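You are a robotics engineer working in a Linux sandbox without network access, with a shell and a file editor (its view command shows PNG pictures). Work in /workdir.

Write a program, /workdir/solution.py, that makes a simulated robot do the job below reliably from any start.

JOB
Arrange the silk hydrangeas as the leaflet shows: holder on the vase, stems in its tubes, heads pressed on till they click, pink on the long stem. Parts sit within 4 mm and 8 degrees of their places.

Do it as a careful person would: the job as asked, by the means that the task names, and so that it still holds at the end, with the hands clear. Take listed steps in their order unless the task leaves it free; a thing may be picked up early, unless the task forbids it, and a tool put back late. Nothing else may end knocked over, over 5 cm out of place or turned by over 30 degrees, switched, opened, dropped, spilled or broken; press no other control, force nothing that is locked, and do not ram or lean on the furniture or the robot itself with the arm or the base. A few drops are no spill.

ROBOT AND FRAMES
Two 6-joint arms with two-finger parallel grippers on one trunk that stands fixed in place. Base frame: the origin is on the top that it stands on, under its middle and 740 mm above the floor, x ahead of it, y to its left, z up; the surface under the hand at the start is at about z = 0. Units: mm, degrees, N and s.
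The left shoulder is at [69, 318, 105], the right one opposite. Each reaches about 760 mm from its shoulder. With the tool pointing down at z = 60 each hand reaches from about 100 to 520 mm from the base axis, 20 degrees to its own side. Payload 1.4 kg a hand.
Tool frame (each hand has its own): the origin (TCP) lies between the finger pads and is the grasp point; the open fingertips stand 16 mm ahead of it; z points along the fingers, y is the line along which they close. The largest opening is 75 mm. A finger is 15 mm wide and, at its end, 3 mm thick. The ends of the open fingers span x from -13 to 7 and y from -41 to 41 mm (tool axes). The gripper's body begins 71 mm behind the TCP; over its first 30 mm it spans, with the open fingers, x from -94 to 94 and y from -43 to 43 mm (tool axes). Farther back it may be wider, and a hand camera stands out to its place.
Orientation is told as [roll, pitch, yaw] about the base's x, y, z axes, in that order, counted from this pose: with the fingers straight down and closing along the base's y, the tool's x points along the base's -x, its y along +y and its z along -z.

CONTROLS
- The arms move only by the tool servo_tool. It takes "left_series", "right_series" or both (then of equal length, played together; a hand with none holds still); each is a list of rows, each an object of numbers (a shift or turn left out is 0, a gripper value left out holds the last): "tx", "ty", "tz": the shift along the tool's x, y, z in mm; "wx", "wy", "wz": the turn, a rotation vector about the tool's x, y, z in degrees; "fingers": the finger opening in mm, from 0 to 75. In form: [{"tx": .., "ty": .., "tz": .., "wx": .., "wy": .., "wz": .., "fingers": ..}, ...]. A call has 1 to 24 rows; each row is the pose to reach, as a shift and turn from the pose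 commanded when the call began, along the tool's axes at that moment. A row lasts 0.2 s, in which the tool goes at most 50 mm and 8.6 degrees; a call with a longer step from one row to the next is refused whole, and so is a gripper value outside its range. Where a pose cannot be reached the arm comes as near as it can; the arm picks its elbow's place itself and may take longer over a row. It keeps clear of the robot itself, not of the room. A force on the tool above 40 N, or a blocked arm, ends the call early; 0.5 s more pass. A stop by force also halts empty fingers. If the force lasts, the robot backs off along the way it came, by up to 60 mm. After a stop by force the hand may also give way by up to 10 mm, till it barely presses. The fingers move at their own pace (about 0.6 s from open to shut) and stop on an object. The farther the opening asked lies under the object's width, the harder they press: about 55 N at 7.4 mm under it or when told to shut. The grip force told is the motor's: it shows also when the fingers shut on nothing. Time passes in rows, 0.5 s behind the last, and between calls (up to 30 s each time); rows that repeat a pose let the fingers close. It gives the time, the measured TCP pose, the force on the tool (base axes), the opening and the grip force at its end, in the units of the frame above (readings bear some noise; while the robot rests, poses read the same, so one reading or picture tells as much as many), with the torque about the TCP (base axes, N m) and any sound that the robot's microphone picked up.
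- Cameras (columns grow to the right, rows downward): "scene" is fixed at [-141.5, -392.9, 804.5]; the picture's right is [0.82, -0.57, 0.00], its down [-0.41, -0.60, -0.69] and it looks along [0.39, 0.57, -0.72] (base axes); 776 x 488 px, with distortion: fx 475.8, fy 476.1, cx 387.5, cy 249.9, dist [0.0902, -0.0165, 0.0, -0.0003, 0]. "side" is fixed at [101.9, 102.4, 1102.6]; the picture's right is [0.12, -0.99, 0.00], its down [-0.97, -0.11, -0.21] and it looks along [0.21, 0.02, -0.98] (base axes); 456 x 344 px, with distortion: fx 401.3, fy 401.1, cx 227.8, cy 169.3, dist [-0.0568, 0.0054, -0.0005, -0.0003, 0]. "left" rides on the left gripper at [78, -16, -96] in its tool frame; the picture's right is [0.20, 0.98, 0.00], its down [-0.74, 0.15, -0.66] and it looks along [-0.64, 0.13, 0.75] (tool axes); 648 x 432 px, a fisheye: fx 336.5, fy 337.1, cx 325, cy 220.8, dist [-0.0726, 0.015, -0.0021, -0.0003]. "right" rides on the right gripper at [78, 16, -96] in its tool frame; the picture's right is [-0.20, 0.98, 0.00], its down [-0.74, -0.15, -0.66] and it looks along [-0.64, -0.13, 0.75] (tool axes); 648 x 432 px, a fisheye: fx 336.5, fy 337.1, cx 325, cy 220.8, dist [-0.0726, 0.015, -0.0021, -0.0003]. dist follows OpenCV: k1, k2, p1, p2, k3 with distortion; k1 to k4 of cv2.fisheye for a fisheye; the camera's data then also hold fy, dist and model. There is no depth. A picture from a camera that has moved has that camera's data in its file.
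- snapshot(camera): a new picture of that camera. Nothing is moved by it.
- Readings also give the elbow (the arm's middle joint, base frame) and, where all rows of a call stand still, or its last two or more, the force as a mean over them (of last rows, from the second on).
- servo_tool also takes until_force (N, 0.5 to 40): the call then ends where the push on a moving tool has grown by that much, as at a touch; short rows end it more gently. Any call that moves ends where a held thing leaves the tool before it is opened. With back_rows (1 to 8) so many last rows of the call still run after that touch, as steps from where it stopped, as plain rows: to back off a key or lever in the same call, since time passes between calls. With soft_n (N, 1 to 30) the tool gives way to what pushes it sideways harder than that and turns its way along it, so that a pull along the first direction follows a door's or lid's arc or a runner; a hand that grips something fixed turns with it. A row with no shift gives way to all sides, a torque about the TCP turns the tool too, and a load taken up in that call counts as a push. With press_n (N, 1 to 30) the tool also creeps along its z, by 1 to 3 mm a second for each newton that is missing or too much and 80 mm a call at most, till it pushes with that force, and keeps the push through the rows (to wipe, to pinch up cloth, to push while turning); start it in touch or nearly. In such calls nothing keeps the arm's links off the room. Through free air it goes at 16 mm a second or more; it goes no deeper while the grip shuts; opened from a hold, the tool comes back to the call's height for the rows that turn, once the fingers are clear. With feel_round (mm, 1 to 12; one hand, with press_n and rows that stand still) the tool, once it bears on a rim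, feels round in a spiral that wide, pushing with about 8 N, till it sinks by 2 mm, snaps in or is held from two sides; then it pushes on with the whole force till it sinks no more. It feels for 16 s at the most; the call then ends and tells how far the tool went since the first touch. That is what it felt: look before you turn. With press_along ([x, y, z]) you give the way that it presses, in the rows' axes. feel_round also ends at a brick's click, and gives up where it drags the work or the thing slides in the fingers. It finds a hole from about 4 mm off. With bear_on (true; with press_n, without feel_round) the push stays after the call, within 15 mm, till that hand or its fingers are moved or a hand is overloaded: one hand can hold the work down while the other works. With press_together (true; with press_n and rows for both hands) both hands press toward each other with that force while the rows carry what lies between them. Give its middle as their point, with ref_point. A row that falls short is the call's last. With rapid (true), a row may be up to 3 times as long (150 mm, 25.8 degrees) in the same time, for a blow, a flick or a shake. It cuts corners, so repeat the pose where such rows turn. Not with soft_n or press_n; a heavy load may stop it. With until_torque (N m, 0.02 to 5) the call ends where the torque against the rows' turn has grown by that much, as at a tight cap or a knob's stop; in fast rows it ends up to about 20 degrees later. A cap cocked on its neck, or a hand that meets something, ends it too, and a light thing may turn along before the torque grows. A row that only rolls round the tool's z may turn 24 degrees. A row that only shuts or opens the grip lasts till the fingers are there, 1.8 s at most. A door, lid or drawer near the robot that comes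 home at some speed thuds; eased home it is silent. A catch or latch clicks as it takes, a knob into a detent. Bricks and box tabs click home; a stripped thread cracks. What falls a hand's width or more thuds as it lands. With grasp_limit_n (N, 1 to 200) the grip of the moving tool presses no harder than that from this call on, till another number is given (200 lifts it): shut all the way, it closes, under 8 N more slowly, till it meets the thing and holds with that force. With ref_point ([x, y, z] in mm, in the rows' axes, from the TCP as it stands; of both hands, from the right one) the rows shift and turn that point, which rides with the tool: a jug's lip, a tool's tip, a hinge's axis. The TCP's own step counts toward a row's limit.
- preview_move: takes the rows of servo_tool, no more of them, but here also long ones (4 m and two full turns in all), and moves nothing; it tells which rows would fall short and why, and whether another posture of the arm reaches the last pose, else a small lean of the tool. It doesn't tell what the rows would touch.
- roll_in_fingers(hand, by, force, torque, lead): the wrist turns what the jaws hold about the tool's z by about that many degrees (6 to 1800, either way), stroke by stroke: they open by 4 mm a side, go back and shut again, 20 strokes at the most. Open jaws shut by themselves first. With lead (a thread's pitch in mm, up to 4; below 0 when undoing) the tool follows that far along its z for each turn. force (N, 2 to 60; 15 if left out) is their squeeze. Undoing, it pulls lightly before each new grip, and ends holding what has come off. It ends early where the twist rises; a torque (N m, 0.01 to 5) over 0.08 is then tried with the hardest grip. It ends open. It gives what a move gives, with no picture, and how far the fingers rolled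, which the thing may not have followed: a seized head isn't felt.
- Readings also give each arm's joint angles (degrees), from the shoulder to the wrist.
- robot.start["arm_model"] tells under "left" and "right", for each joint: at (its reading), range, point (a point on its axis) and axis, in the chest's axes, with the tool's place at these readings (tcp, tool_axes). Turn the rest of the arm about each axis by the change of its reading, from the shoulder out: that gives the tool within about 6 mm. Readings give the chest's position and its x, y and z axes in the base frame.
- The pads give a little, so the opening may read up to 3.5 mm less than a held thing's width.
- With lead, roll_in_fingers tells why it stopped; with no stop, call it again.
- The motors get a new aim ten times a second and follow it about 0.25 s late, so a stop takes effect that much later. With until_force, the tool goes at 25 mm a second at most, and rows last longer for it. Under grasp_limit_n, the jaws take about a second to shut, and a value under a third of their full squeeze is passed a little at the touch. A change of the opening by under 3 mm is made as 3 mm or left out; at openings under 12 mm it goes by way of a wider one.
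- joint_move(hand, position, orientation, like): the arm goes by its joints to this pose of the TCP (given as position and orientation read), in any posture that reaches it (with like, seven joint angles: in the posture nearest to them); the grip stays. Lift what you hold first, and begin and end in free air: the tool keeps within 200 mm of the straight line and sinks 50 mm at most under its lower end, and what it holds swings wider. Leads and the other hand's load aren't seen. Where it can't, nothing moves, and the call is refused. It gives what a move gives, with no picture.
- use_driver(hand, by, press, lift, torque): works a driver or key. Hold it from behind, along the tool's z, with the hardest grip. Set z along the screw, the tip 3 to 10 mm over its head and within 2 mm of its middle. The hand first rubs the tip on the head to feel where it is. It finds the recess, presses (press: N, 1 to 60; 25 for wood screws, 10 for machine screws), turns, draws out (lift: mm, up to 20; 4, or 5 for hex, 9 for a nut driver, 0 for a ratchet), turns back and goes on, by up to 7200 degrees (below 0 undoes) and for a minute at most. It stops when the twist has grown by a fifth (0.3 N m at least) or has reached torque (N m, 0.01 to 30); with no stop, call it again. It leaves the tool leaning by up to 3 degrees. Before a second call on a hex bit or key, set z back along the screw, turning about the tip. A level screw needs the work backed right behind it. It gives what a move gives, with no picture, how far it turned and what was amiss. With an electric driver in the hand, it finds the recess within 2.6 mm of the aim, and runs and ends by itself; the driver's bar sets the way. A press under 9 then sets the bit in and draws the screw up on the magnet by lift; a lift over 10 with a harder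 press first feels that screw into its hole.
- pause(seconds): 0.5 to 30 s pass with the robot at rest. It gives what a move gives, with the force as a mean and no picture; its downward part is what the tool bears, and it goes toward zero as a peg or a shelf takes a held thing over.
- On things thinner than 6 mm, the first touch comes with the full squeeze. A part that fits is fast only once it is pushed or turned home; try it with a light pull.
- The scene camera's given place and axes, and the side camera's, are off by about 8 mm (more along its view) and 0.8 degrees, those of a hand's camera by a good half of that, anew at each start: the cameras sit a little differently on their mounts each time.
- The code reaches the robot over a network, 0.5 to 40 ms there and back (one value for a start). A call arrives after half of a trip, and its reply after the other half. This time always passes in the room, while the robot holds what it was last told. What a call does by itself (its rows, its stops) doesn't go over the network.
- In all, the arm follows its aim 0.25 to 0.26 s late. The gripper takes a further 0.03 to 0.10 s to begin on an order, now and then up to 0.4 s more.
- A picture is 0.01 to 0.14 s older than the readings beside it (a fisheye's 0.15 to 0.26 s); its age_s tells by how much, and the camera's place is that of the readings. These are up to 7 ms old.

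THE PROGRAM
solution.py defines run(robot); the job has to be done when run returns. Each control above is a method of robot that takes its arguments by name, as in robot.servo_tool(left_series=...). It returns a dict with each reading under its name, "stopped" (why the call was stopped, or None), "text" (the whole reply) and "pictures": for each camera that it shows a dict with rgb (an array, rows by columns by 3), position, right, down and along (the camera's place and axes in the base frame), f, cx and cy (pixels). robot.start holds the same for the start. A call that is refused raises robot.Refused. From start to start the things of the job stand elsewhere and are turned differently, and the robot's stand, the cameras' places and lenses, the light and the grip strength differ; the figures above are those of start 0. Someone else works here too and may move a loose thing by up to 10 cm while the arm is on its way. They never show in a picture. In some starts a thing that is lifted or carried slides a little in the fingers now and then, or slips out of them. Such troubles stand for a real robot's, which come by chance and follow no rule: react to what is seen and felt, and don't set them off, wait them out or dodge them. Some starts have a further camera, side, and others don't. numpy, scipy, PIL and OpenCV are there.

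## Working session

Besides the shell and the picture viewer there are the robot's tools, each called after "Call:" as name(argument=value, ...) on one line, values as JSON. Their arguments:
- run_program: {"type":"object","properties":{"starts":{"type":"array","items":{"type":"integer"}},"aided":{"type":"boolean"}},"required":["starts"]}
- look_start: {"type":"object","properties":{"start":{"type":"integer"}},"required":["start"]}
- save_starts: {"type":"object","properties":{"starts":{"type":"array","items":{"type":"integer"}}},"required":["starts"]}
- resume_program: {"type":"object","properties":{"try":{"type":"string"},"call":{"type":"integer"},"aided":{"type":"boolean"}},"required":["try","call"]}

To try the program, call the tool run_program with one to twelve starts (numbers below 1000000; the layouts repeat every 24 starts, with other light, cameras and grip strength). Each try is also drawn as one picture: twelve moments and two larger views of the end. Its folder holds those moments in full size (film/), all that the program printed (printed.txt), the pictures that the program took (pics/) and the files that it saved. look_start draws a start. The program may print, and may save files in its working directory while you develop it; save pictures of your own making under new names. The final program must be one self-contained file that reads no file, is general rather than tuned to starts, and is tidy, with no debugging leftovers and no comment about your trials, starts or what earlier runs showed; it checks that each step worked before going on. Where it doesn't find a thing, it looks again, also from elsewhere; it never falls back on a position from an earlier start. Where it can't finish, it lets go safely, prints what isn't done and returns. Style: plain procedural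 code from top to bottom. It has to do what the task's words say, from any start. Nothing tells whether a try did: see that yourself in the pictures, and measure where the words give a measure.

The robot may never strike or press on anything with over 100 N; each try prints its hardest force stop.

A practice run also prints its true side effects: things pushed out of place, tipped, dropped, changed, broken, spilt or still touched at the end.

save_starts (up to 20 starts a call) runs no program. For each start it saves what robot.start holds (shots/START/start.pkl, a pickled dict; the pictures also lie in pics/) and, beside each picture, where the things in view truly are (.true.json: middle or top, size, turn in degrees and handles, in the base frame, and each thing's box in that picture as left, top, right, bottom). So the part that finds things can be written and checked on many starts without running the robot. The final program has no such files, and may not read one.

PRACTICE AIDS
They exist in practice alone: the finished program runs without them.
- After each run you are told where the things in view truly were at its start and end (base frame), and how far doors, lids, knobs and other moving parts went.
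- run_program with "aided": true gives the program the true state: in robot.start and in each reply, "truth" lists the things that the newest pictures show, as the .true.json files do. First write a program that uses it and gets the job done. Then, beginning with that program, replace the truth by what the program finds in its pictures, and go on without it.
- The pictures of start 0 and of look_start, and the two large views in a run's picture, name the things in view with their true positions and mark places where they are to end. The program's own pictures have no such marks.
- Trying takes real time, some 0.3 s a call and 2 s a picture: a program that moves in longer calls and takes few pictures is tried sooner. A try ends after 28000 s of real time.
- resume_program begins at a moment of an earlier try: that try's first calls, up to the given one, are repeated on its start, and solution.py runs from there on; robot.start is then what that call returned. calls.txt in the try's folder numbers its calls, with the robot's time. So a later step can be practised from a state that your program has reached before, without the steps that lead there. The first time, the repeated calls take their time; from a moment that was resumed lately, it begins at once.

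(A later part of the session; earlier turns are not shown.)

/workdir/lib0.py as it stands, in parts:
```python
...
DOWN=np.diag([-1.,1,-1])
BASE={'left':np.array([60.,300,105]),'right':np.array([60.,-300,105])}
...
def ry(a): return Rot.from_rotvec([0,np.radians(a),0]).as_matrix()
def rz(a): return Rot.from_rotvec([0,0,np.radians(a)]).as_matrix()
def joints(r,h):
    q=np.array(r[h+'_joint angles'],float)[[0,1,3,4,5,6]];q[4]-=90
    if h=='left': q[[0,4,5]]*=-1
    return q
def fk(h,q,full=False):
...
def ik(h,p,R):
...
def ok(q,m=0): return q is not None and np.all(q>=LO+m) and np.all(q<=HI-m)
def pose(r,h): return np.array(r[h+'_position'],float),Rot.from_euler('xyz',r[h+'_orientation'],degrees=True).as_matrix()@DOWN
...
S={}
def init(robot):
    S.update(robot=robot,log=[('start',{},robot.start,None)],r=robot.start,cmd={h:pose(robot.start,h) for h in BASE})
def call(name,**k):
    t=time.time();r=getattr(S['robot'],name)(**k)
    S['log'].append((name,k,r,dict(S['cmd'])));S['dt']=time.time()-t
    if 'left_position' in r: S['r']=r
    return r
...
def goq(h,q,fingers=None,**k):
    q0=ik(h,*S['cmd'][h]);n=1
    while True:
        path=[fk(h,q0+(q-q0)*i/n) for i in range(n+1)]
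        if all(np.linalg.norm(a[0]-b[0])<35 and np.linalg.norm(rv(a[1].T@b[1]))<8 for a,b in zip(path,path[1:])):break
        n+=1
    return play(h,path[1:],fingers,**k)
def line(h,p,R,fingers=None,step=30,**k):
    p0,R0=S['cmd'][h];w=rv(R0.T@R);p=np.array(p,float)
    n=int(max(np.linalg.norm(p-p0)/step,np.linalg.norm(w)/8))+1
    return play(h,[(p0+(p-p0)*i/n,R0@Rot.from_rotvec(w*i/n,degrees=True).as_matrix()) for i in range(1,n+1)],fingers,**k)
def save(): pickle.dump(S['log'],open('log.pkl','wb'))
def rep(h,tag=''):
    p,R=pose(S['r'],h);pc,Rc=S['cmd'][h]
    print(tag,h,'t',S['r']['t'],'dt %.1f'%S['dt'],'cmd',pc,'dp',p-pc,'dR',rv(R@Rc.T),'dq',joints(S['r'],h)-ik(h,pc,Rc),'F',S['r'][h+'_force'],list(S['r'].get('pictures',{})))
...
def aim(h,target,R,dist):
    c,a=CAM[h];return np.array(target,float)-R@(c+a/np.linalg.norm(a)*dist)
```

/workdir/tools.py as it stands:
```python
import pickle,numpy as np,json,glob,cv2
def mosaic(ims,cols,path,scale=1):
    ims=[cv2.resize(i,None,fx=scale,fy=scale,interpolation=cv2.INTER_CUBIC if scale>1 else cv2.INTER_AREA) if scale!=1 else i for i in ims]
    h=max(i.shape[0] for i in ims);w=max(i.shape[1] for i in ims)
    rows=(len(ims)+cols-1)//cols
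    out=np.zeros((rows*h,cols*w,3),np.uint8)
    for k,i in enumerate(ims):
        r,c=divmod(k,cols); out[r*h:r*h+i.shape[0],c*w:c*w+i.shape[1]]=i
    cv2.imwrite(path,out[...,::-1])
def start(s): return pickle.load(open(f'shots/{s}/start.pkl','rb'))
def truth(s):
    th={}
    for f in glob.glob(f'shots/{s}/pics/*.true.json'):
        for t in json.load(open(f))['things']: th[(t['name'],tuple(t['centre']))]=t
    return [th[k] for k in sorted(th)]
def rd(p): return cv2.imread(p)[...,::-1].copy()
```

View /workdir/tmp/a.png

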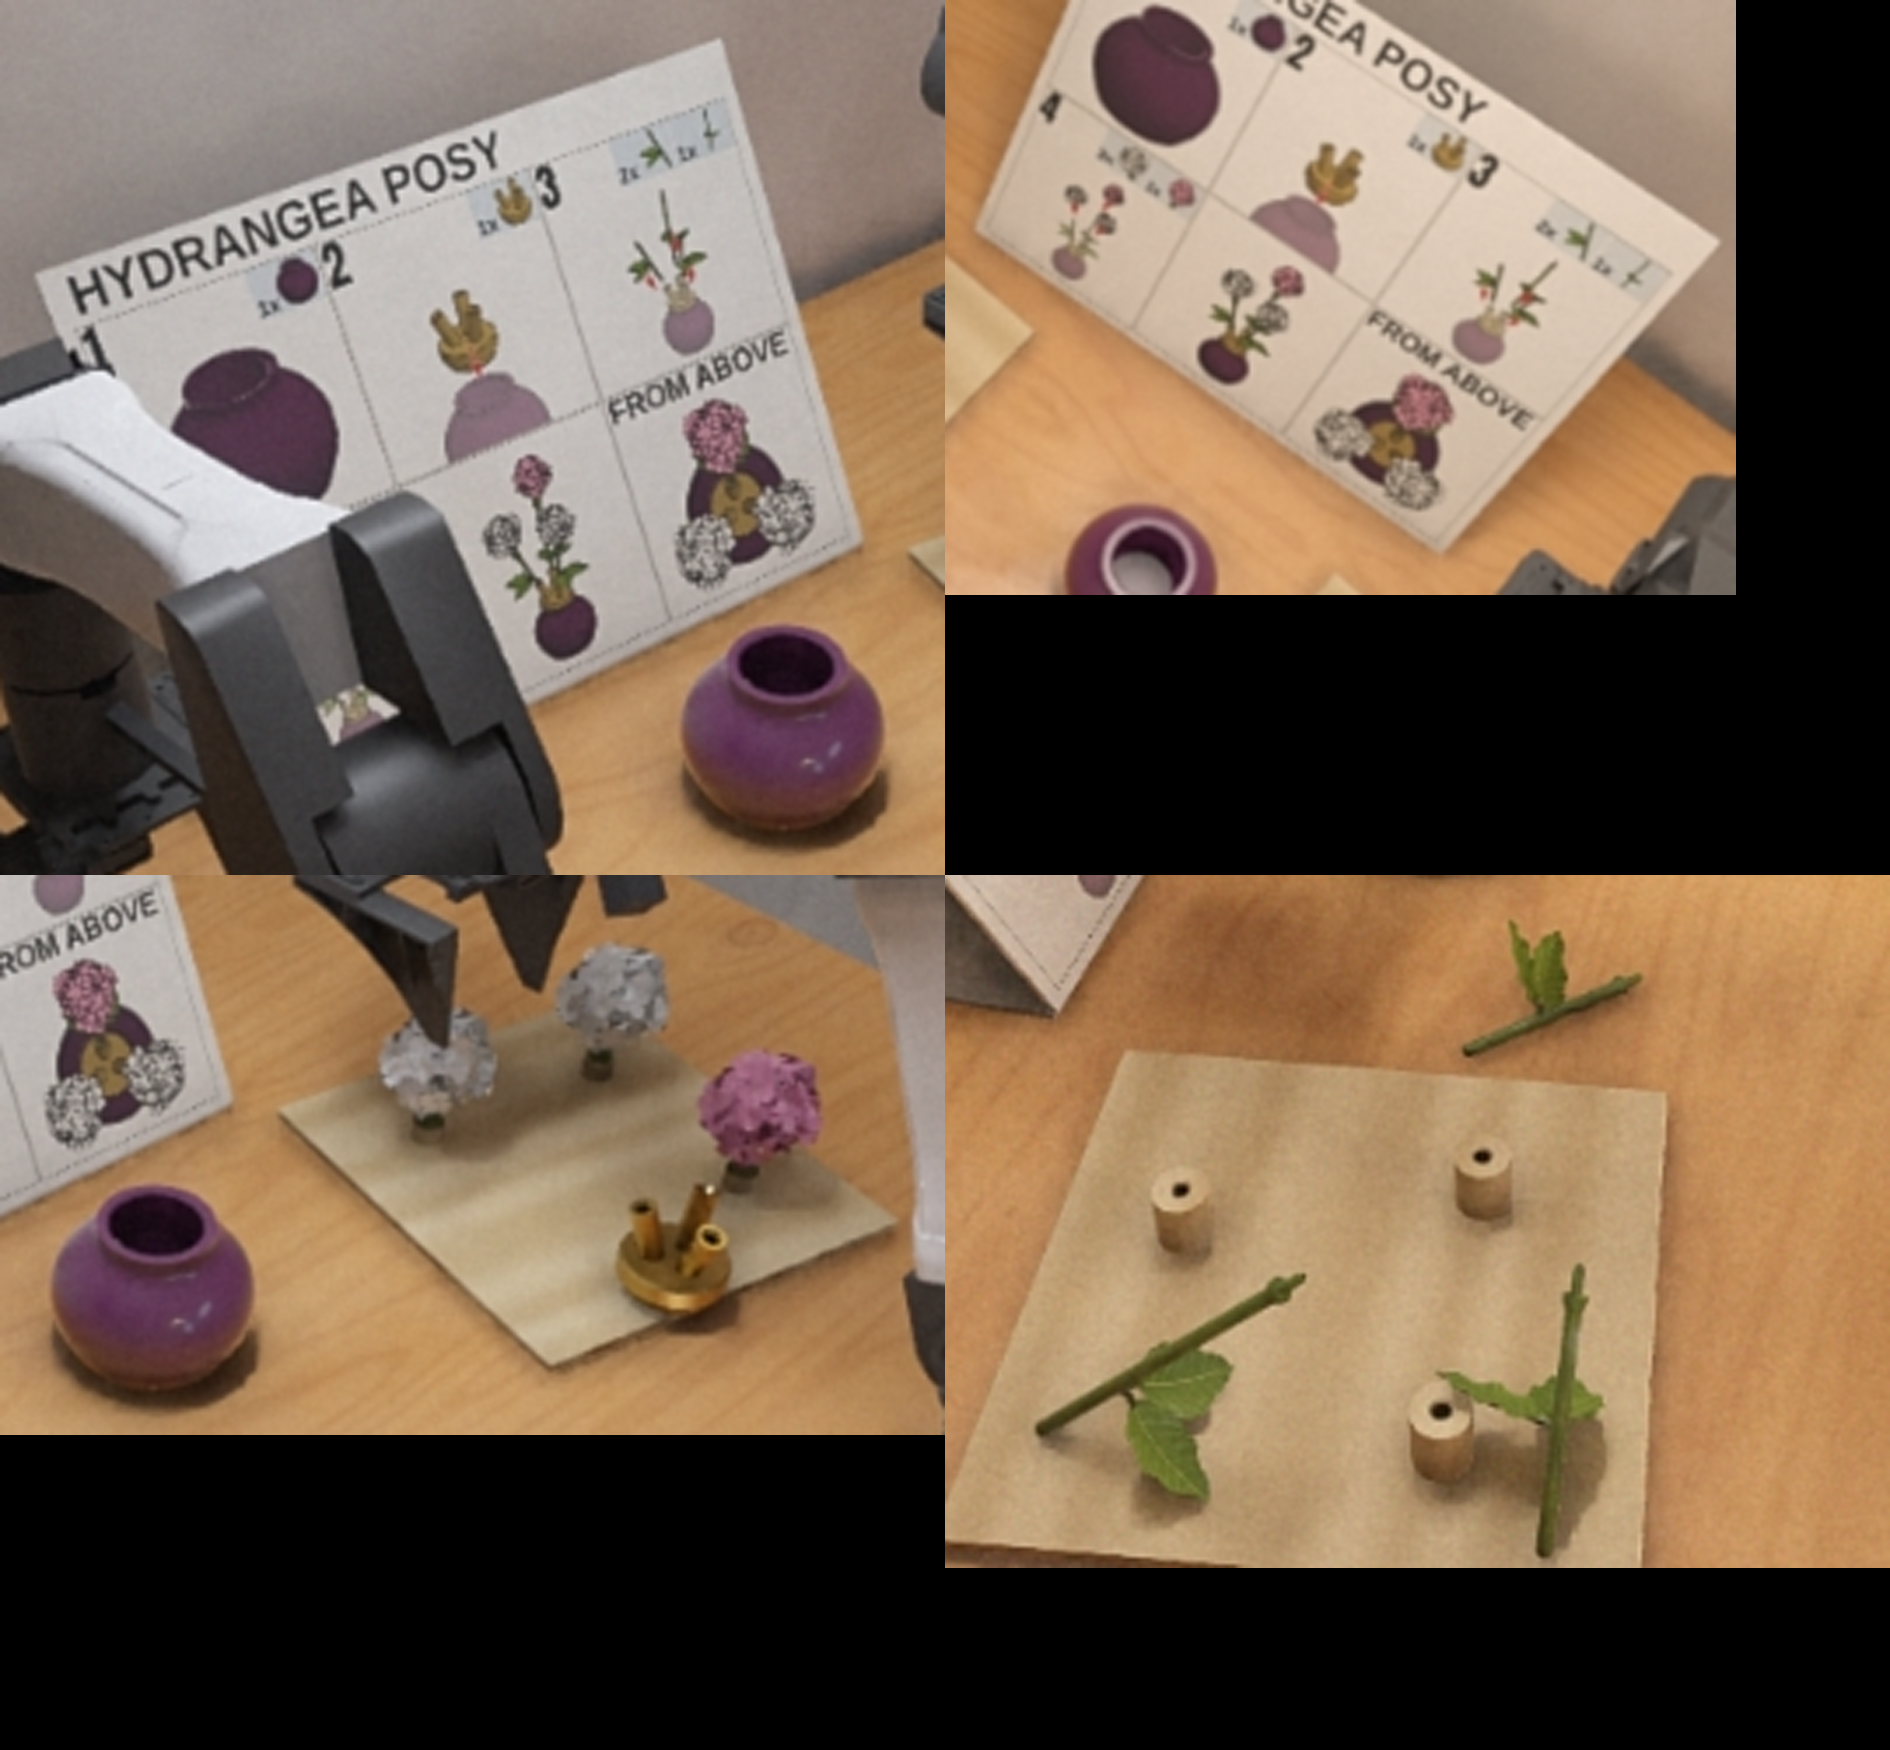

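```bash
cd /workdir; python3 -c "
from tools import *
P='runs/004_start9/pics/'
mosaic([rd(P+n+'.png') for n in ['025_left','027_left','031_left','038_left','045_left','053_right']],2,'tmp/a.png',1.4)
"
```

```text
(no output)
```

View /workdir/tmp/a.png

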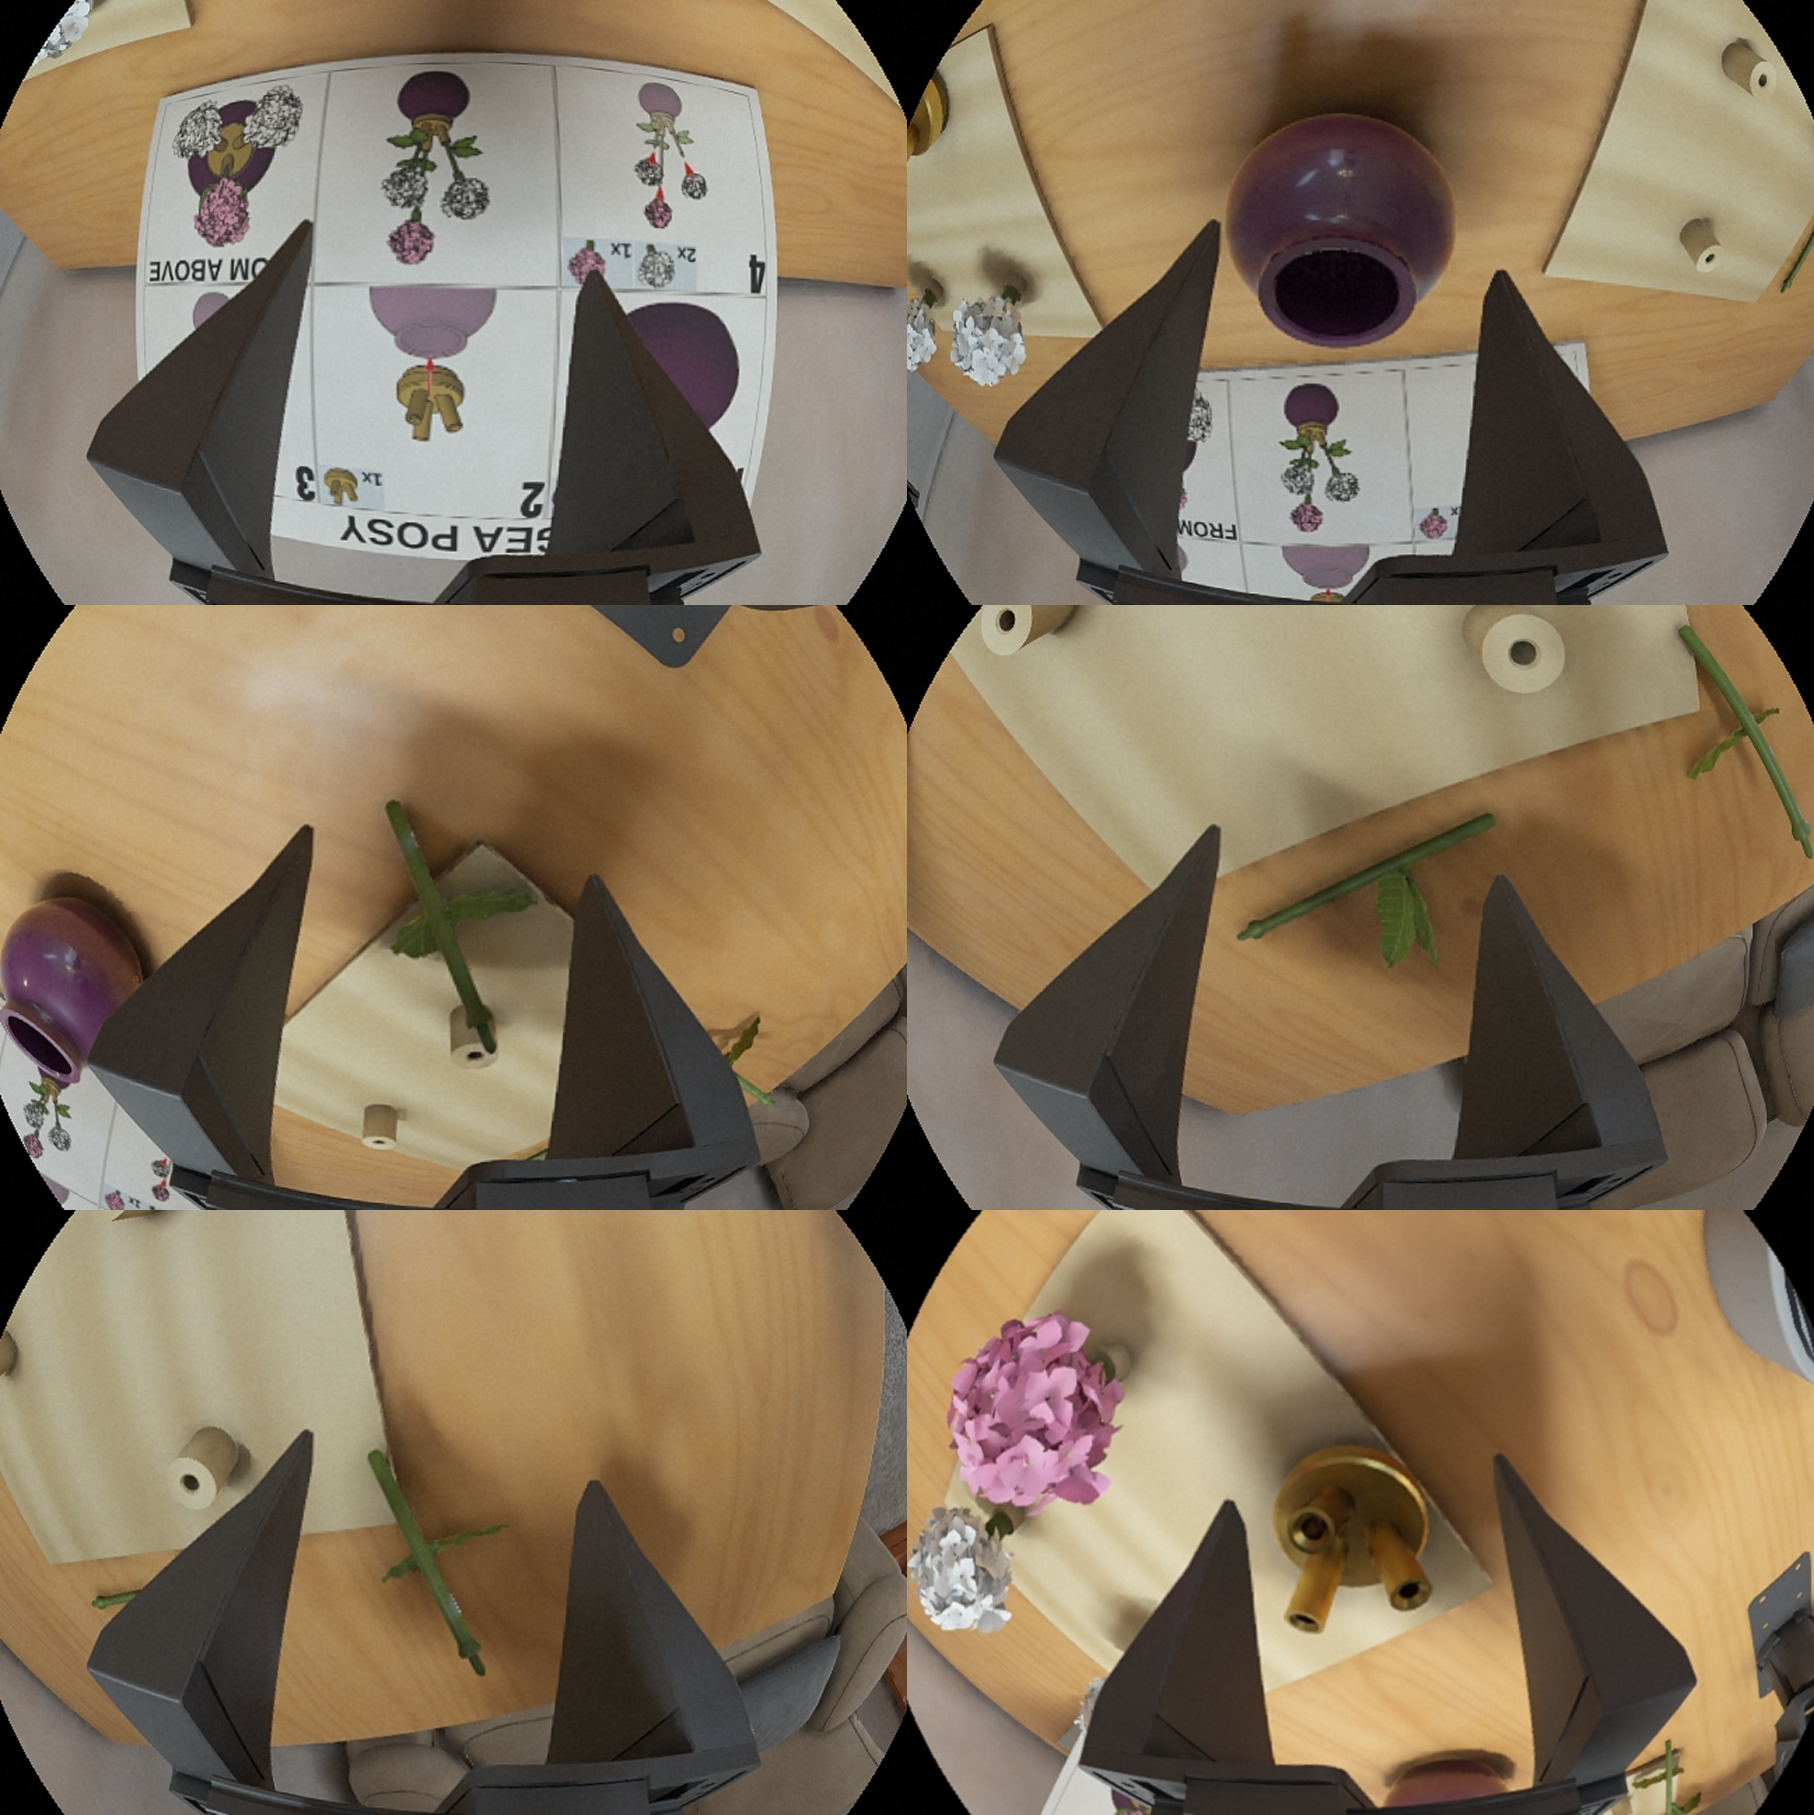

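```bash
cd /workdir; cat > solution.py <<'E'
import sys; sys.path.insert(0,'/workdir')
from lib0 import *
PTS=np.array([[0,40,16],[0,-40,16],[-60,70,-60],[-60,-70,-60],[-94,43,-71],[-94,-43,-71],[95,35,-85],[95,-35,-85],[110,0,-110],[-44,0,-166]])
def free(h,q,zmin):
    p,R=fk(h,q);P=p+PTS@R.T
    if P[:,2].min()<zmin: return False
    if np.any((P[:,0]>490+0.68*P[:,2])&(np.abs(P[:,1]-163)<250)): return False
    if np.hypot(*(P[:,:2]-BASE[h][:2]).T).min()<110: return False
    return True
def tour(h,targets,n,rng,zmin,tilt=(0,75),dist=(170,300)):
    k=0
    for it in range(20000):
        t=np.array(targets[rng.integers(len(targets))])+rng.normal(0,15,3)
        az=np.degrees(np.arctan2(*(t-BASE[h])[1::-1]))
        R=rz(az+rng.uniform(-50,50))@ry(-rng.uniform(*tilt))@DOWN@rz(rng.uniform(-100,100))
        p=aim(h,t,R,rng.uniform(*dist));q=ik(h,p,R)
        if not ok(q,4): continue
        q0=ik(h,*S['cmd'][h])
        if not all(free(h,q0+(q-q0)*s,zmin) for s in np.linspace(0.1,1,15)): continue
        r=goq(h,q)
        if 'reach' in r['text']: print('SHORT',[l for l in r['text'].split('\n') if 'reach' in l]);S['cmd'][h]=pose(r,h)
        call('pause',seconds=1);rep(h);call('snapshot',camera=h);k+=1
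        if k>=n:break
def run(robot):
    init(robot);rng=np.random.default_rng(1)
    line('left',[370,300,150],DOWN);line('right',[370,-300,150],DOWN)
    tour('left',[(370,207,60),(450,200,40)],30,rng,105)
    tour('left',[(340,470,0),(417,617,21),(235,622,20)],10,rng,95,tilt=(-10,40))
    goq('left',ik('left',np.array([250,560,170.]),rz(50)@ry(-15)@DOWN))
    tour('right',[(370,207,60),(450,100,40)],15,rng,115,dist=(200,350))
    tour('right',[(235,-39,35),(300,-80,40)],25,rng,110,tilt=(-10,50))
    call('snapshot',camera='scene');call('snapshot',camera='side')
    save()
E
```

```text
(no output)
```

Call:
run_program(starts=[9])

```text
start 9: the program ran to its end; ended at 311 s after 246 calls; force stops 0; side effects: none; picture: runs/005_start9/film.png
truly, at the start (base frame, mm): posy vase middle [370.0, 207.0, 40.0], turned -108.0 degrees; stem holder middle [235.0, -39.0, 35.0], turned 158.0 degrees; long flower stem middle [417.0, 617.0, 21.0], turned 86.0 degrees; short flower stem middle [235.0, 622.0, 20.0], turned 101.0 degrees; short flower stem middle [223.0, 379.0, 24.0], turned 62.0 degrees; hydrangea head middle [261.0, -153.0, 56.0], turned -97.0 degrees; hydrangea head middle [395.0, -43.0, 56.0], turned -97.0 degrees; hydrangea head middle [380.0, -167.0, 56.0], turned -97.0 degrees; parts board middle [343.0, 466.0, 17.0], turned -102.0 degrees; parts board middle [329.0, -95.0, 15.0], turned -97.0 degrees; leaflet middle [615.0, 163.0, 133.0], turned -90.0 degrees
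truly, at the end (base frame, mm): posy vase middle [370.0, 207.0, 40.0], turned -108.0 degrees; stem holder middle [235.0, -39.0, 35.0], turned 158.0 degrees; long flower stem middle [417.0, 617.0, 21.0], turned 86.0 degrees; short flower stem middle [235.0, 622.0, 20.0], turned 101.0 degrees; short flower stem middle [223.0, 379.0, 24.0], turned 62.0 degrees; hydrangea head middle [261.0, -153.0, 56.0], turned -97.0 degrees; hydrangea head middle [395.0, -43.0, 56.0], turned -97.0 degrees; hydrangea head middle [380.0, -167.0, 56.0], turned -97.0 degrees; parts board middle [329.0, -95.0, 15.0], turned -97.0 degrees; parts board middle [343.0, 466.0, 17.0], turned -102.0 degrees
1 149.06] dp [-0.68 -2.89 -0.36] dR [0.37 0.31 0.31] dq [-0.3  -0.79  1.05 -0.46 -0.36 -0.66] F [-1.8, -5.3, -3.1] []
 right t 262.3 dt 0.9 cmd [ 87.65 -22.15 138.42] dp [-1.45  0.95  0.88] dR [-0.64  0.77  0.63] dq [-0.15  0.76 -0.93  0.75 -0.87 -0.63] F [1.1, 3.6, 3.6] []
 right t 265.1 dt 1.1 cmd [175.92 -77.89 137.12] dp [4.88 3.79 2.68] dR [ 0.45 -0.85 -0.59] dq [-0.08  0.55 -0.78 -0.49  0.62  0.36] F [1.0, 3.2, 2.0] []
 right t 268.0 dt 0.9 cmd [221.29 -19.37 152.76] dp [-5.09 -4.63 -5.26] dR [-0.93  0.85  0.87] dq [ 0.01 -0.55  1.11  0.41 -0.65 -0.77] F [-1.9, -2.5, -2.7] []
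 right t 270.6 dt 1.0 cmd [224.85 -31.6  145.78] dp [ 0.15 -2.2  -1.48] dR [-0.19 -0.45 -0.55] dq [ 0.06 -0.55  0.98 -0.44  0.55  0.57] F [-3.2, -3.6, -3.4] []
 right t 274.3 dt 1.0 cmd [227.42 -83.94 140.05] dp [-1.02 -1.26  0.25] dR [-0.22 -0.51 -0.47] dq [ 0.2  -0.55  0.57 -0.17  0.56  0.7 ] F [-3.3, -3.3, -4.2] []
 right t 279.4 dt 1.7 cmd [ 316.86 -179.98  143.53] dp [ 1.44 -0.72  0.27] dR [-0.7   0.33 -0.58] dq [ 0.13  0.82 -0.86  0.6   0.58  0.62] F [3.6, 2.1, 2.9] []
 right t 283.3 dt 0.9 cmd [ 243.41 -158.01  159.26] dp [-1.91 -0.59 -1.86] dR [0.55 0.17 0.42] dq [-0.12 -0.66  0.97 -0.6  -0.58 -0.53] F [-1.9, -3.0, -2.6] []
 right t 287.1 dt 0.9 cmd [ 281.24 -165.2   140.69] dp [ 0.96 -0.2   1.01] dR [-0.67  0.32 -0.58] dq [ 0.22  0.78 -0.91  0.67  0.53  0.64] F [1.9, 2.6, 1.9] []
 right t 290.6 dt 1.0 cmd [ 271.83 -183.14  146.79] dp [-2.23  1.54 -2.09] dR [0.58 0.37 0.78] dq [ 0.17 -0.37  0.66 -0.34 -0.66 -0.61] F [-4.1, -1.8, -3.4] []
 right t 294.3 dt 1.8 cmd [219.35 -75.25 132.56] dp [-3.55 -3.55  0.24] dR [-0.05  0.7   0.66] dq [-0.07 -0.69  0.92  0.2  -0.52 -0.73] F [-3.0, -5.3, -2.5] []
 right t 297.5 dt 1.2 cmd [ 182.76 -110.08  132.69] dp [0.04 1.88 1.21] dR [-0.11  0.67 -0.74] dq [-0.26  0.81 -1.01  0.65 -0.46  0.56] F [1.8, 2.5, 2.1] []
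 right t 300.8 dt 1.1 cmd [ 93.51 -84.36 161.89] dp [3.99 0.26 1.11] dR [-0.63 -0.58  0.42] dq [-0.42  0.83 -0.96  0.59  0.6  -0.88] F [1.9, 2.7, 3.5] []
 right t 303.7 dt 1.1 cmd [206.13 -57.07 129.32] dp [-5.13 -2.73 -1.92] dR [-0.12  0.71 -0.41] dq [ 0.23 -0.67  1.29  0.02 -0.5   0.69] F [-2.5, -4.8, -2.8] []
 right t 306.3 dt 0.9 cmd [239.86 -78.63 128.22] dp [-0.86 -3.47 -1.12] dR [-0.3  -0.44  0.72] dq [ 0.06 -0.71  1.04 -0.42  0.56 -0.69] F [-3.8, -3.2, -2.7] []
 right t 310.8 dt 1.7 cmd [ 233.58 -104.34  129.72] dp [ 0.12  2.14 -1.52] dR [-0.2   0.95 -0.91] dq [-0.23  1.24 -0.92  0.53 -0.71  0.59] F [3.1, 3.2, 1.9] []
```

```bash
cd /workdir; ls; grep -c . runs/005_start9/printed.txt; grep SHORT runs/005_start9/printed.txt | cut -c1-200; cat > geo.py <<'E'
from lib0 import *
from tools import *
def views(path):
    L=pickle.load(open(path,'rb'));V=[];last=None;prev=None
    for i,(n,k,r,c) in enumerate(L):
        if 'left_position' in r: last=r
        for cam,p in r.get('pictures',{}).items():
            v=dict(p);v['cam']=cam;v['i']=i;v['r']=last;v['cmd']=c
            R=np.array([p['right'],p['down'],p['along']]).T;u,_,w=np.linalg.svd(R);v['R']=u@w;v['p']=np.array(p['position'],float)
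            if cam in BASE: v['q']=joints(last,cam)
            V.append(v)
    return V
def proj_cam(v,X):
    x,y,z=X[...,0],X[...,1],X[...,2];k=v['dist']
    if v['model']=='fisheye':
        r=np.hypot(x,y)+1e-9;t=np.arctan2(r,z);t2=t*t
        s=t*(1+t2*(k[0]+t2*(k[1]+t2*(k[2]+t2*k[3]))))/r;a,b=x*s,y*s
    else:
        x=x/z;y=y/z;r2=x*x+y*y;s=1+r2*(k[0]+r2*(k[1]+r2*k[4]))
        a=x*s+2*k[2]*x*y+k[3]*(r2+2*x*x);b=y*s+k[2]*(r2+2*y*y)+2*k[3]*x*y
    return np.stack([v['cx']+v['f']*a,v['cy']+v['fy']*b],-1)
def proj(v,X): return proj_cam(v,(np.asarray(X,float)-v['p'])@v['R'])
def ray_cam(v,uv):
    uv=np.asarray(uv,float);a=(uv[...,0]-v['cx'])/v['f'];b=(uv[...,1]-v['cy'])/v['fy'];k=v['dist']
    if v['model']=='fisheye':
        d=np.hypot(a,b)+1e-9;t=d.copy()
        for _ in range(8):
            t2=t*t;t=d/(1+t2*(k[0]+t2*(k[1]+t2*(k[2]+t2*k[3]))))
        return np.stack([a/d*np.sin(t),b/d*np.sin(t),np.cos(t)],-1)
    x,y=a,b
    for _ in range(12):
        r2=x*x+y*y;s=1+r2*(k[0]+r2*(k[1]+r2*k[4]))
        x,y=(a-2*k[2]*x*y-k[3]*(r2+2*x*x))/s,(b-k[2]*(r2+2*y*y)-2*k[3]*x*y)/s
    d=np.stack([x,y,np.ones_like(x)],-1);return d/np.linalg.norm(d,axis=-1,keepdims=True)
def ray(v,uv): return ray_cam(v,uv)@v['R'].T
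E
python3 -c "
from geo import *
V=views('runs/005_start9/log.pkl')
print(len(V))
W=[v for v in V if v['cam'] in BASE][2:]
mosaic([v['rgb'] for v in W[::2]],7,'tmp/a.png',0.42)
for h in BASE:
    st=np.array([v['rgb'] for v in W if v['cam']==h]).astype(np.float32)
    g=st.max(3); m=(np.percentile(g,85,axis=0)<85).astype(np.uint8)
    cv2.imwrite(f'tmp/mask_{h}.png',m*255)
    cv2.imwrite(f'tmp/med_{h}.png',np.median(st,0)[...,::-1])
"
```

```text
__pycache__
kin0.py
lib0.py
pics
runs
shots
solution.py
start0
tmp
tools.py
80
86[ WARN:0@2.291] global loadsave.cpp:1063 imwrite_ Unsupported depth image for selected encoder is fallbacked to CV_8U.
```

View /workdir/tmp/a.png

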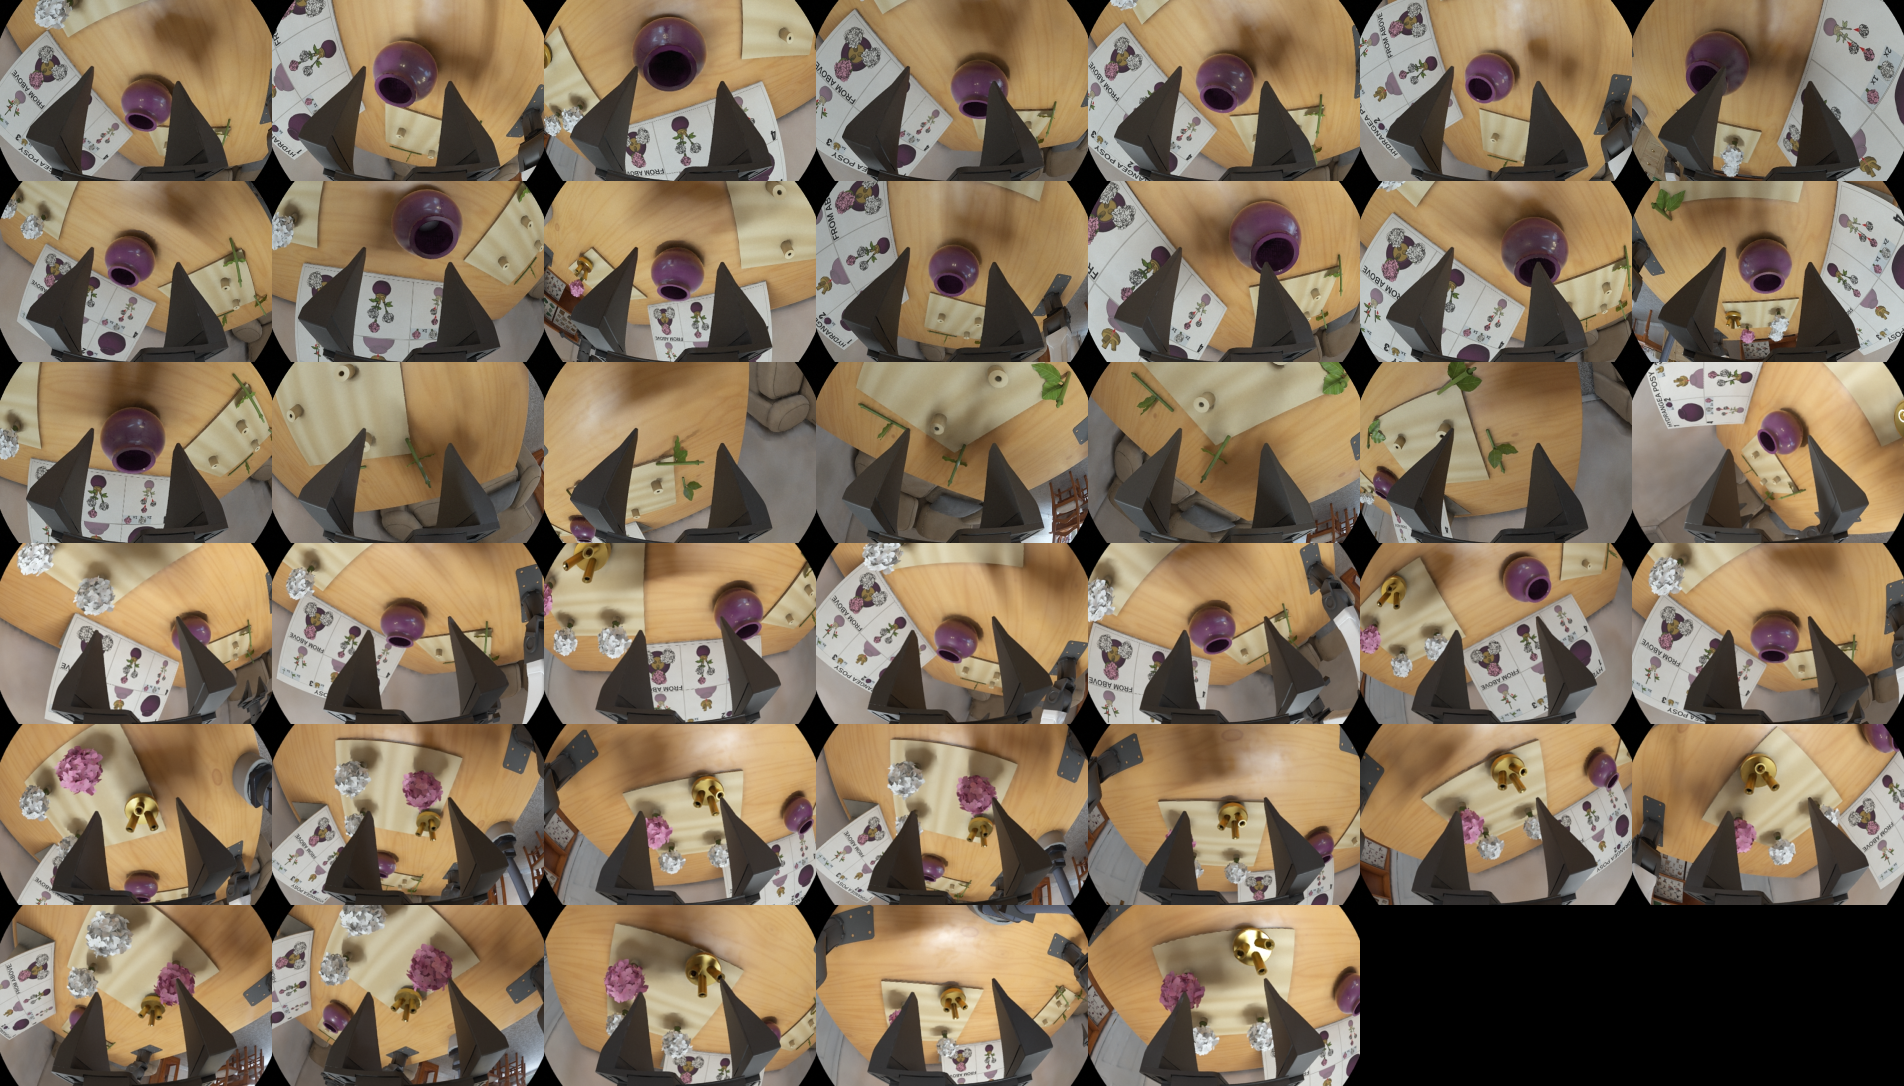

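```bash
cd /workdir; cat > sfm.py <<'E'
from geo import *
import sys, scipy.sparse as sp, scipy.sparse.linalg as spl
def feats(V):
    sift=cv2.SIFT_create(nfeatures=1500,contrastThreshold=0.012,enable_precise_upscale=True)
    for v in V:
        g=cv2.cvtColor(v['rgb'],cv2.COLOR_RGB2GRAY);m=np.full(g.shape,255,np.uint8)
        if v['cam'] in BASE:
            f=cv2.imread(f"tmp/mask_{v['cam']}.png",0);m[cv2.dilate(f,np.ones((17,17)))>0]=0
        k,d=sift.detectAndCompute(g,m)
        v['uv']=np.array([x.pt for x in k]);d=np.sqrt(d/d.sum(1,keepdims=True));v['d']=d.astype(np.float32)
        v['ray']=ray_cam(v,v['uv'])
def match(a,b):
    s=a['d']@b['d'].T;j=s.argmax(1);i=np.arange(len(j));best=s[i,j];mut=s.argmax(0)[j]==i
    s[i,j]=0;sec=s.max(1);good=mut&(np.sqrt(2-2*best+1e-6)<0.8*np.sqrt(2-2*sec+1e-6))
    i,j=i[good],j[good]
    if len(i)<12: return None
    ra,rb=a['ray'][i],b['ray'][j];k=(ra[:,2]>0.3)&(rb[:,2]>0.3);i,j,ra,rb=i[k],j[k],ra[k],rb[k]
    n=np.cross(ra@a['R'].T,rb@b['R'].T);t=b['p']-a['p'];
    e=np.abs(n@t)/np.linalg.norm(t);k=e<0.15;i,j,ra,rb=i[k],j[k],ra[k],rb[k]
    if len(i)<12: return None
    E,m=cv2.findEssentialMat(ra[:,:2]/ra[:,2:],rb[:,:2]/rb[:,2:],np.eye(3),cv2.USAC_MAGSAC,0.999,1.2/336)
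    if m is None or m.sum()<10: return None
    m=m.ravel()>0;return i[m],j[m]
def tracks(V):
    par={}
    def find(x):
        while par.setdefault(x,x)!=x: par[x]=par[par[x]];x=par[x]
        return x
    for a in range(len(V)):
        for b in range(a):
            m=match(V[a],V[b])
            if m is None: continue
            for i,j in zip(*m): par[find((a,i))]=find((b,j))
    T={}
    for x in par: T.setdefault(find(x),[]).append(x)
    out=[]
    for t in T.values():
        c=np.bincount([a for a,_ in t]);t=[x for x in t if c[x[0]]==1]
        if len(t)>=3: out.append(t)
    return out
def tri(P,D):
    A=np.eye(3)-D[:,:,None]*D[:,None,:];return np.linalg.solve(A.sum(0)+1e-9*np.eye(3),np.einsum('nij,nj->i',A,P))
def ba(V,ci,pi,ob,X,prior,iters=(30,10,5,3,2,1,1,1,.7,.7,.7,.7),sp_=15,sr=4):
    n=len(V);P=np.array([v['p'] for v in V]);R=np.array([v['R'] for v in V]);f=np.array([v['f'] for v in V])[ci]
    e1=np.cross(ob,[0,1,0.]);e1/=np.linalg.norm(e1,axis=1)[:,None];B=np.stack([e1,np.cross(ob,e1)],1)*f[:,None,None]
    for c in iters:
      for rep_ in range(2):
        Y=np.einsum('nji,nj->ni',R[ci],X[pi]-P[ci]);d=np.linalg.norm(Y,axis=1);u=Y/d[:,None]
        r=np.einsum('nij,nj->ni',B,u);e=np.linalg.norm(r,axis=1);w=1/np.sqrt(1+(e/c)**2)/max(c*0.6,0.4)*((u*ob).sum(1)>0.5)
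        JX=np.einsum('nij,njk,nlk->nil',B,(np.eye(3)-u[:,:,None]*u[:,None,:])/d[:,None,None],R[ci])*w[:,None,None]
        Jr=np.cross(JX,(X[pi]-P[ci])[:,None,:]);Jc=np.concatenate([-JX,Jr],2)
        m=len(ci);rows_=np.arange(2*m).reshape(m,2,1)
        A=sp.csr_matrix((Jc.ravel(),(np.broadcast_to(rows_,(m,2,6)).ravel(),np.broadcast_to((ci[:,None]*6+np.arange(6))[:,None,:],(m,2,6)).ravel())),shape=(2*m,6*n))
        C=sp.csr_matrix((JX.ravel(),(np.broadcast_to(rows_,(m,2,3)).ravel(),np.broadcast_to((pi[:,None]*3+np.arange(3))[:,None,:],(m,2,3)).ravel())),shape=(2*m,3*len(X)))
        rr=(r*w[:,None]).ravel()
        H=np.zeros((len(X),3,3));np.add.at(H,pi,np.einsum('nij,nik->njk',JX,JX));H+=np.eye(3)*1e-5
        Hi=sp.bsr_matrix((np.linalg.inv(H),np.arange(len(X)),np.arange(len(X)+1)))
        W=A.T@C;Sm=(A.T@A-W@Hi@W.T).toarray();g=A.T@rr-W@(Hi@(C.T@rr))
        pw=np.tile([1/sp_**2]*3+[1/np.radians(sr)**2]*3,n)
        pr=np.c_[P-prior[0],Rot.from_matrix(R@prior[1].transpose(0,2,1)).as_rotvec()].ravel()
        dx=-np.linalg.solve(Sm+np.diag(pw),g+pw*pr);dX=-Hi@(C.T@rr+W.T@dx)
        dx=dx.reshape(n,6);P=P+dx[:,:3];R=Rot.from_rotvec(dx[:,3:]).as_matrix()@R;X=X+np.clip(dX.reshape(-1,3),-200,200)
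      print(c,np.median(e).round(2),(e<1).mean().round(2),end=' | ')
    print()
    for v,p,r_ in zip(V,P,R): v['p']=p;v['R']=r_
    return X,e,Sm
if __name__=='__main__':
    run=sys.argv[1];V=[v for v in views(run+'/log.pkl') if v['cam'] in BASE];feats(V);T=tracks(V);print(len(T),'tracks')
    for v in V: v['p0']=v['p'].copy();v['R0']=v['R'].copy()
    ci=[];pi=[];ob=[];X=[]
    for t in T:
        P=np.array([V[a]['p'] for a,i in t]);D=np.array([V[a]['R']@V[a]['ray'][i] for a,i in t]);x=tri(P,D)
        dd=((x-P)*D).sum(1)
        if dd.min()<60 or dd.max()>1500: continue
        for a,i in t: ci.append(a);pi.append(len(X));ob.append(V[a]['ray'][i])
        X.append(x)
    ci,pi,ob,X=map(np.array,(ci,pi,ob,X))
    X,e,Sm=ba(V,ci,pi,ob,X,(np.array([v['p0'] for v in V]),np.array([v['R0'] for v in V])))
    for k,v in enumerate(V):
        v['n']=int(((ci==k)&(e<1)).sum())
        if k%4==0:print(k,v['cam'],v['n'],v['p']-v['p0'],rv(v['R']@v['R0'].T),'cam frame',rv(v['R0'].T@v['R']))
        for x in ['d','ray','uv']: del v[x]
    pickle.dump((V,ci,pi,ob,X,e,Sm),open(run+'/sfm.pkl','wb'))
E
time python3 sfm.py runs/005_start9
```

```text
2766 tracks
30 2.9 0.17 | 10 1.14 0.46 | 5 0.65 0.61 | 3 0.53 0.66 | 2 0.49 0.68 | 1 0.44 0.69 | 1 0.41 0.7 | 1 0.41 0.7 | 0.7 0.39 0.7 | 0.7 0.38 0.7 | 0.7 0.37 0.7 | 0.7 0.37 0.7 | 
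0 right 39 [-2.74 -4.76  5.13] [-1.31 -1.06  1.37] cam frame [-1.31  0.06 -1.74]
4 left 118 [ 4.12  5.3  -7.77] [2.46 1.51 0.66] cam frame [-2.45  1.17  1.19]
8 left 267 [ 7.95  7.43 -4.18] [2.71 0.96 0.84] cam frame [-2.11  1.57  1.44]
12 left 199 [ 6.71  4.25 -8.16] [2.39 1.46 1.26] cam frame [-2.39  1.78  0.73]
16 left 129 [ 8.5   1.46 -2.05] [2.46 1.56 1.3 ] cam frame [-0.16  2.87  1.38]
20 left 105 [ 6.45 -7.5   2.84] [1.37 2.41 0.34] cam frame [ 2.69  0.46 -0.61]
24 left 184 [ 4.97  3.05 -3.54] [2.22 2.04 0.36] cam frame [-1.04  2.34  1.64]
28 left 109 [ -1.66 -12.59  -0.34] [1.42 2.48 0.75] cam frame [ 1.34 -1.23 -2.33]
32 left 0 [0. 0. 0.] [0. 0. 0.] cam frame [0. 0. 0.]
36 left 2 [-2.31 -0.99  0.2 ] [ 1.28  2.19 -0.84] cam frame [-1.93 -0.18  1.84]
40 left 19 [ 7.34 -8.14 -1.46] [-1.58  2.82  0.84] cam frame [ 2.1  -1.19 -2.31]
44 right 158 [-4.7   0.56  1.45] [-1.4  -1.71  1.03] cam frame [-0.37 -0.46 -2.36]
48 right 174 [-6.89  1.81 -2.39] [-1.41 -1.36  1.12] cam frame [-1.16  0.26 -1.91]
52 right 235 [-6.96  2.8  -0.59] [-1.41 -1.99  1.19] cam frame [ 0.26 -0.43 -2.67]
56 right 291 [-5.02  0.53 -0.57] [-1.31 -1.63  0.96] cam frame [ 0.03 -0.41 -2.26]
60 right 232 [-1.67 -1.86  7.62] [-0.97 -1.77  1.36] cam frame [ 0.92 -0.2  -2.25]
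64 right 218 [-1.52 -1.97  7.78] [-0.92 -1.66  1.27] cam frame [ 0.77 -0.23 -2.14]
68 right 144 [-6.72 -0.03  0.34] [-1.12 -1.54  1.03] cam frame [-1.51  1.03 -1.15]
72 right 164 [-0.46 -0.9  10.05] [-1.12 -1.92  1.04] cam frame [ 1.58  0.35 -1.85]
76 right 137 [-5.83 -1.85  0.2 ] [-1.01 -1.51  1.14] cam frame [-1.27 -0.35 -1.69]
80 right 103 [-7.59 -0.97  0.21] [-1.09 -1.55  1.25] cam frame [-1.8   0.25 -1.35]
real	0m49.352s
user	1m26.564s
sys	0m2.434s
```

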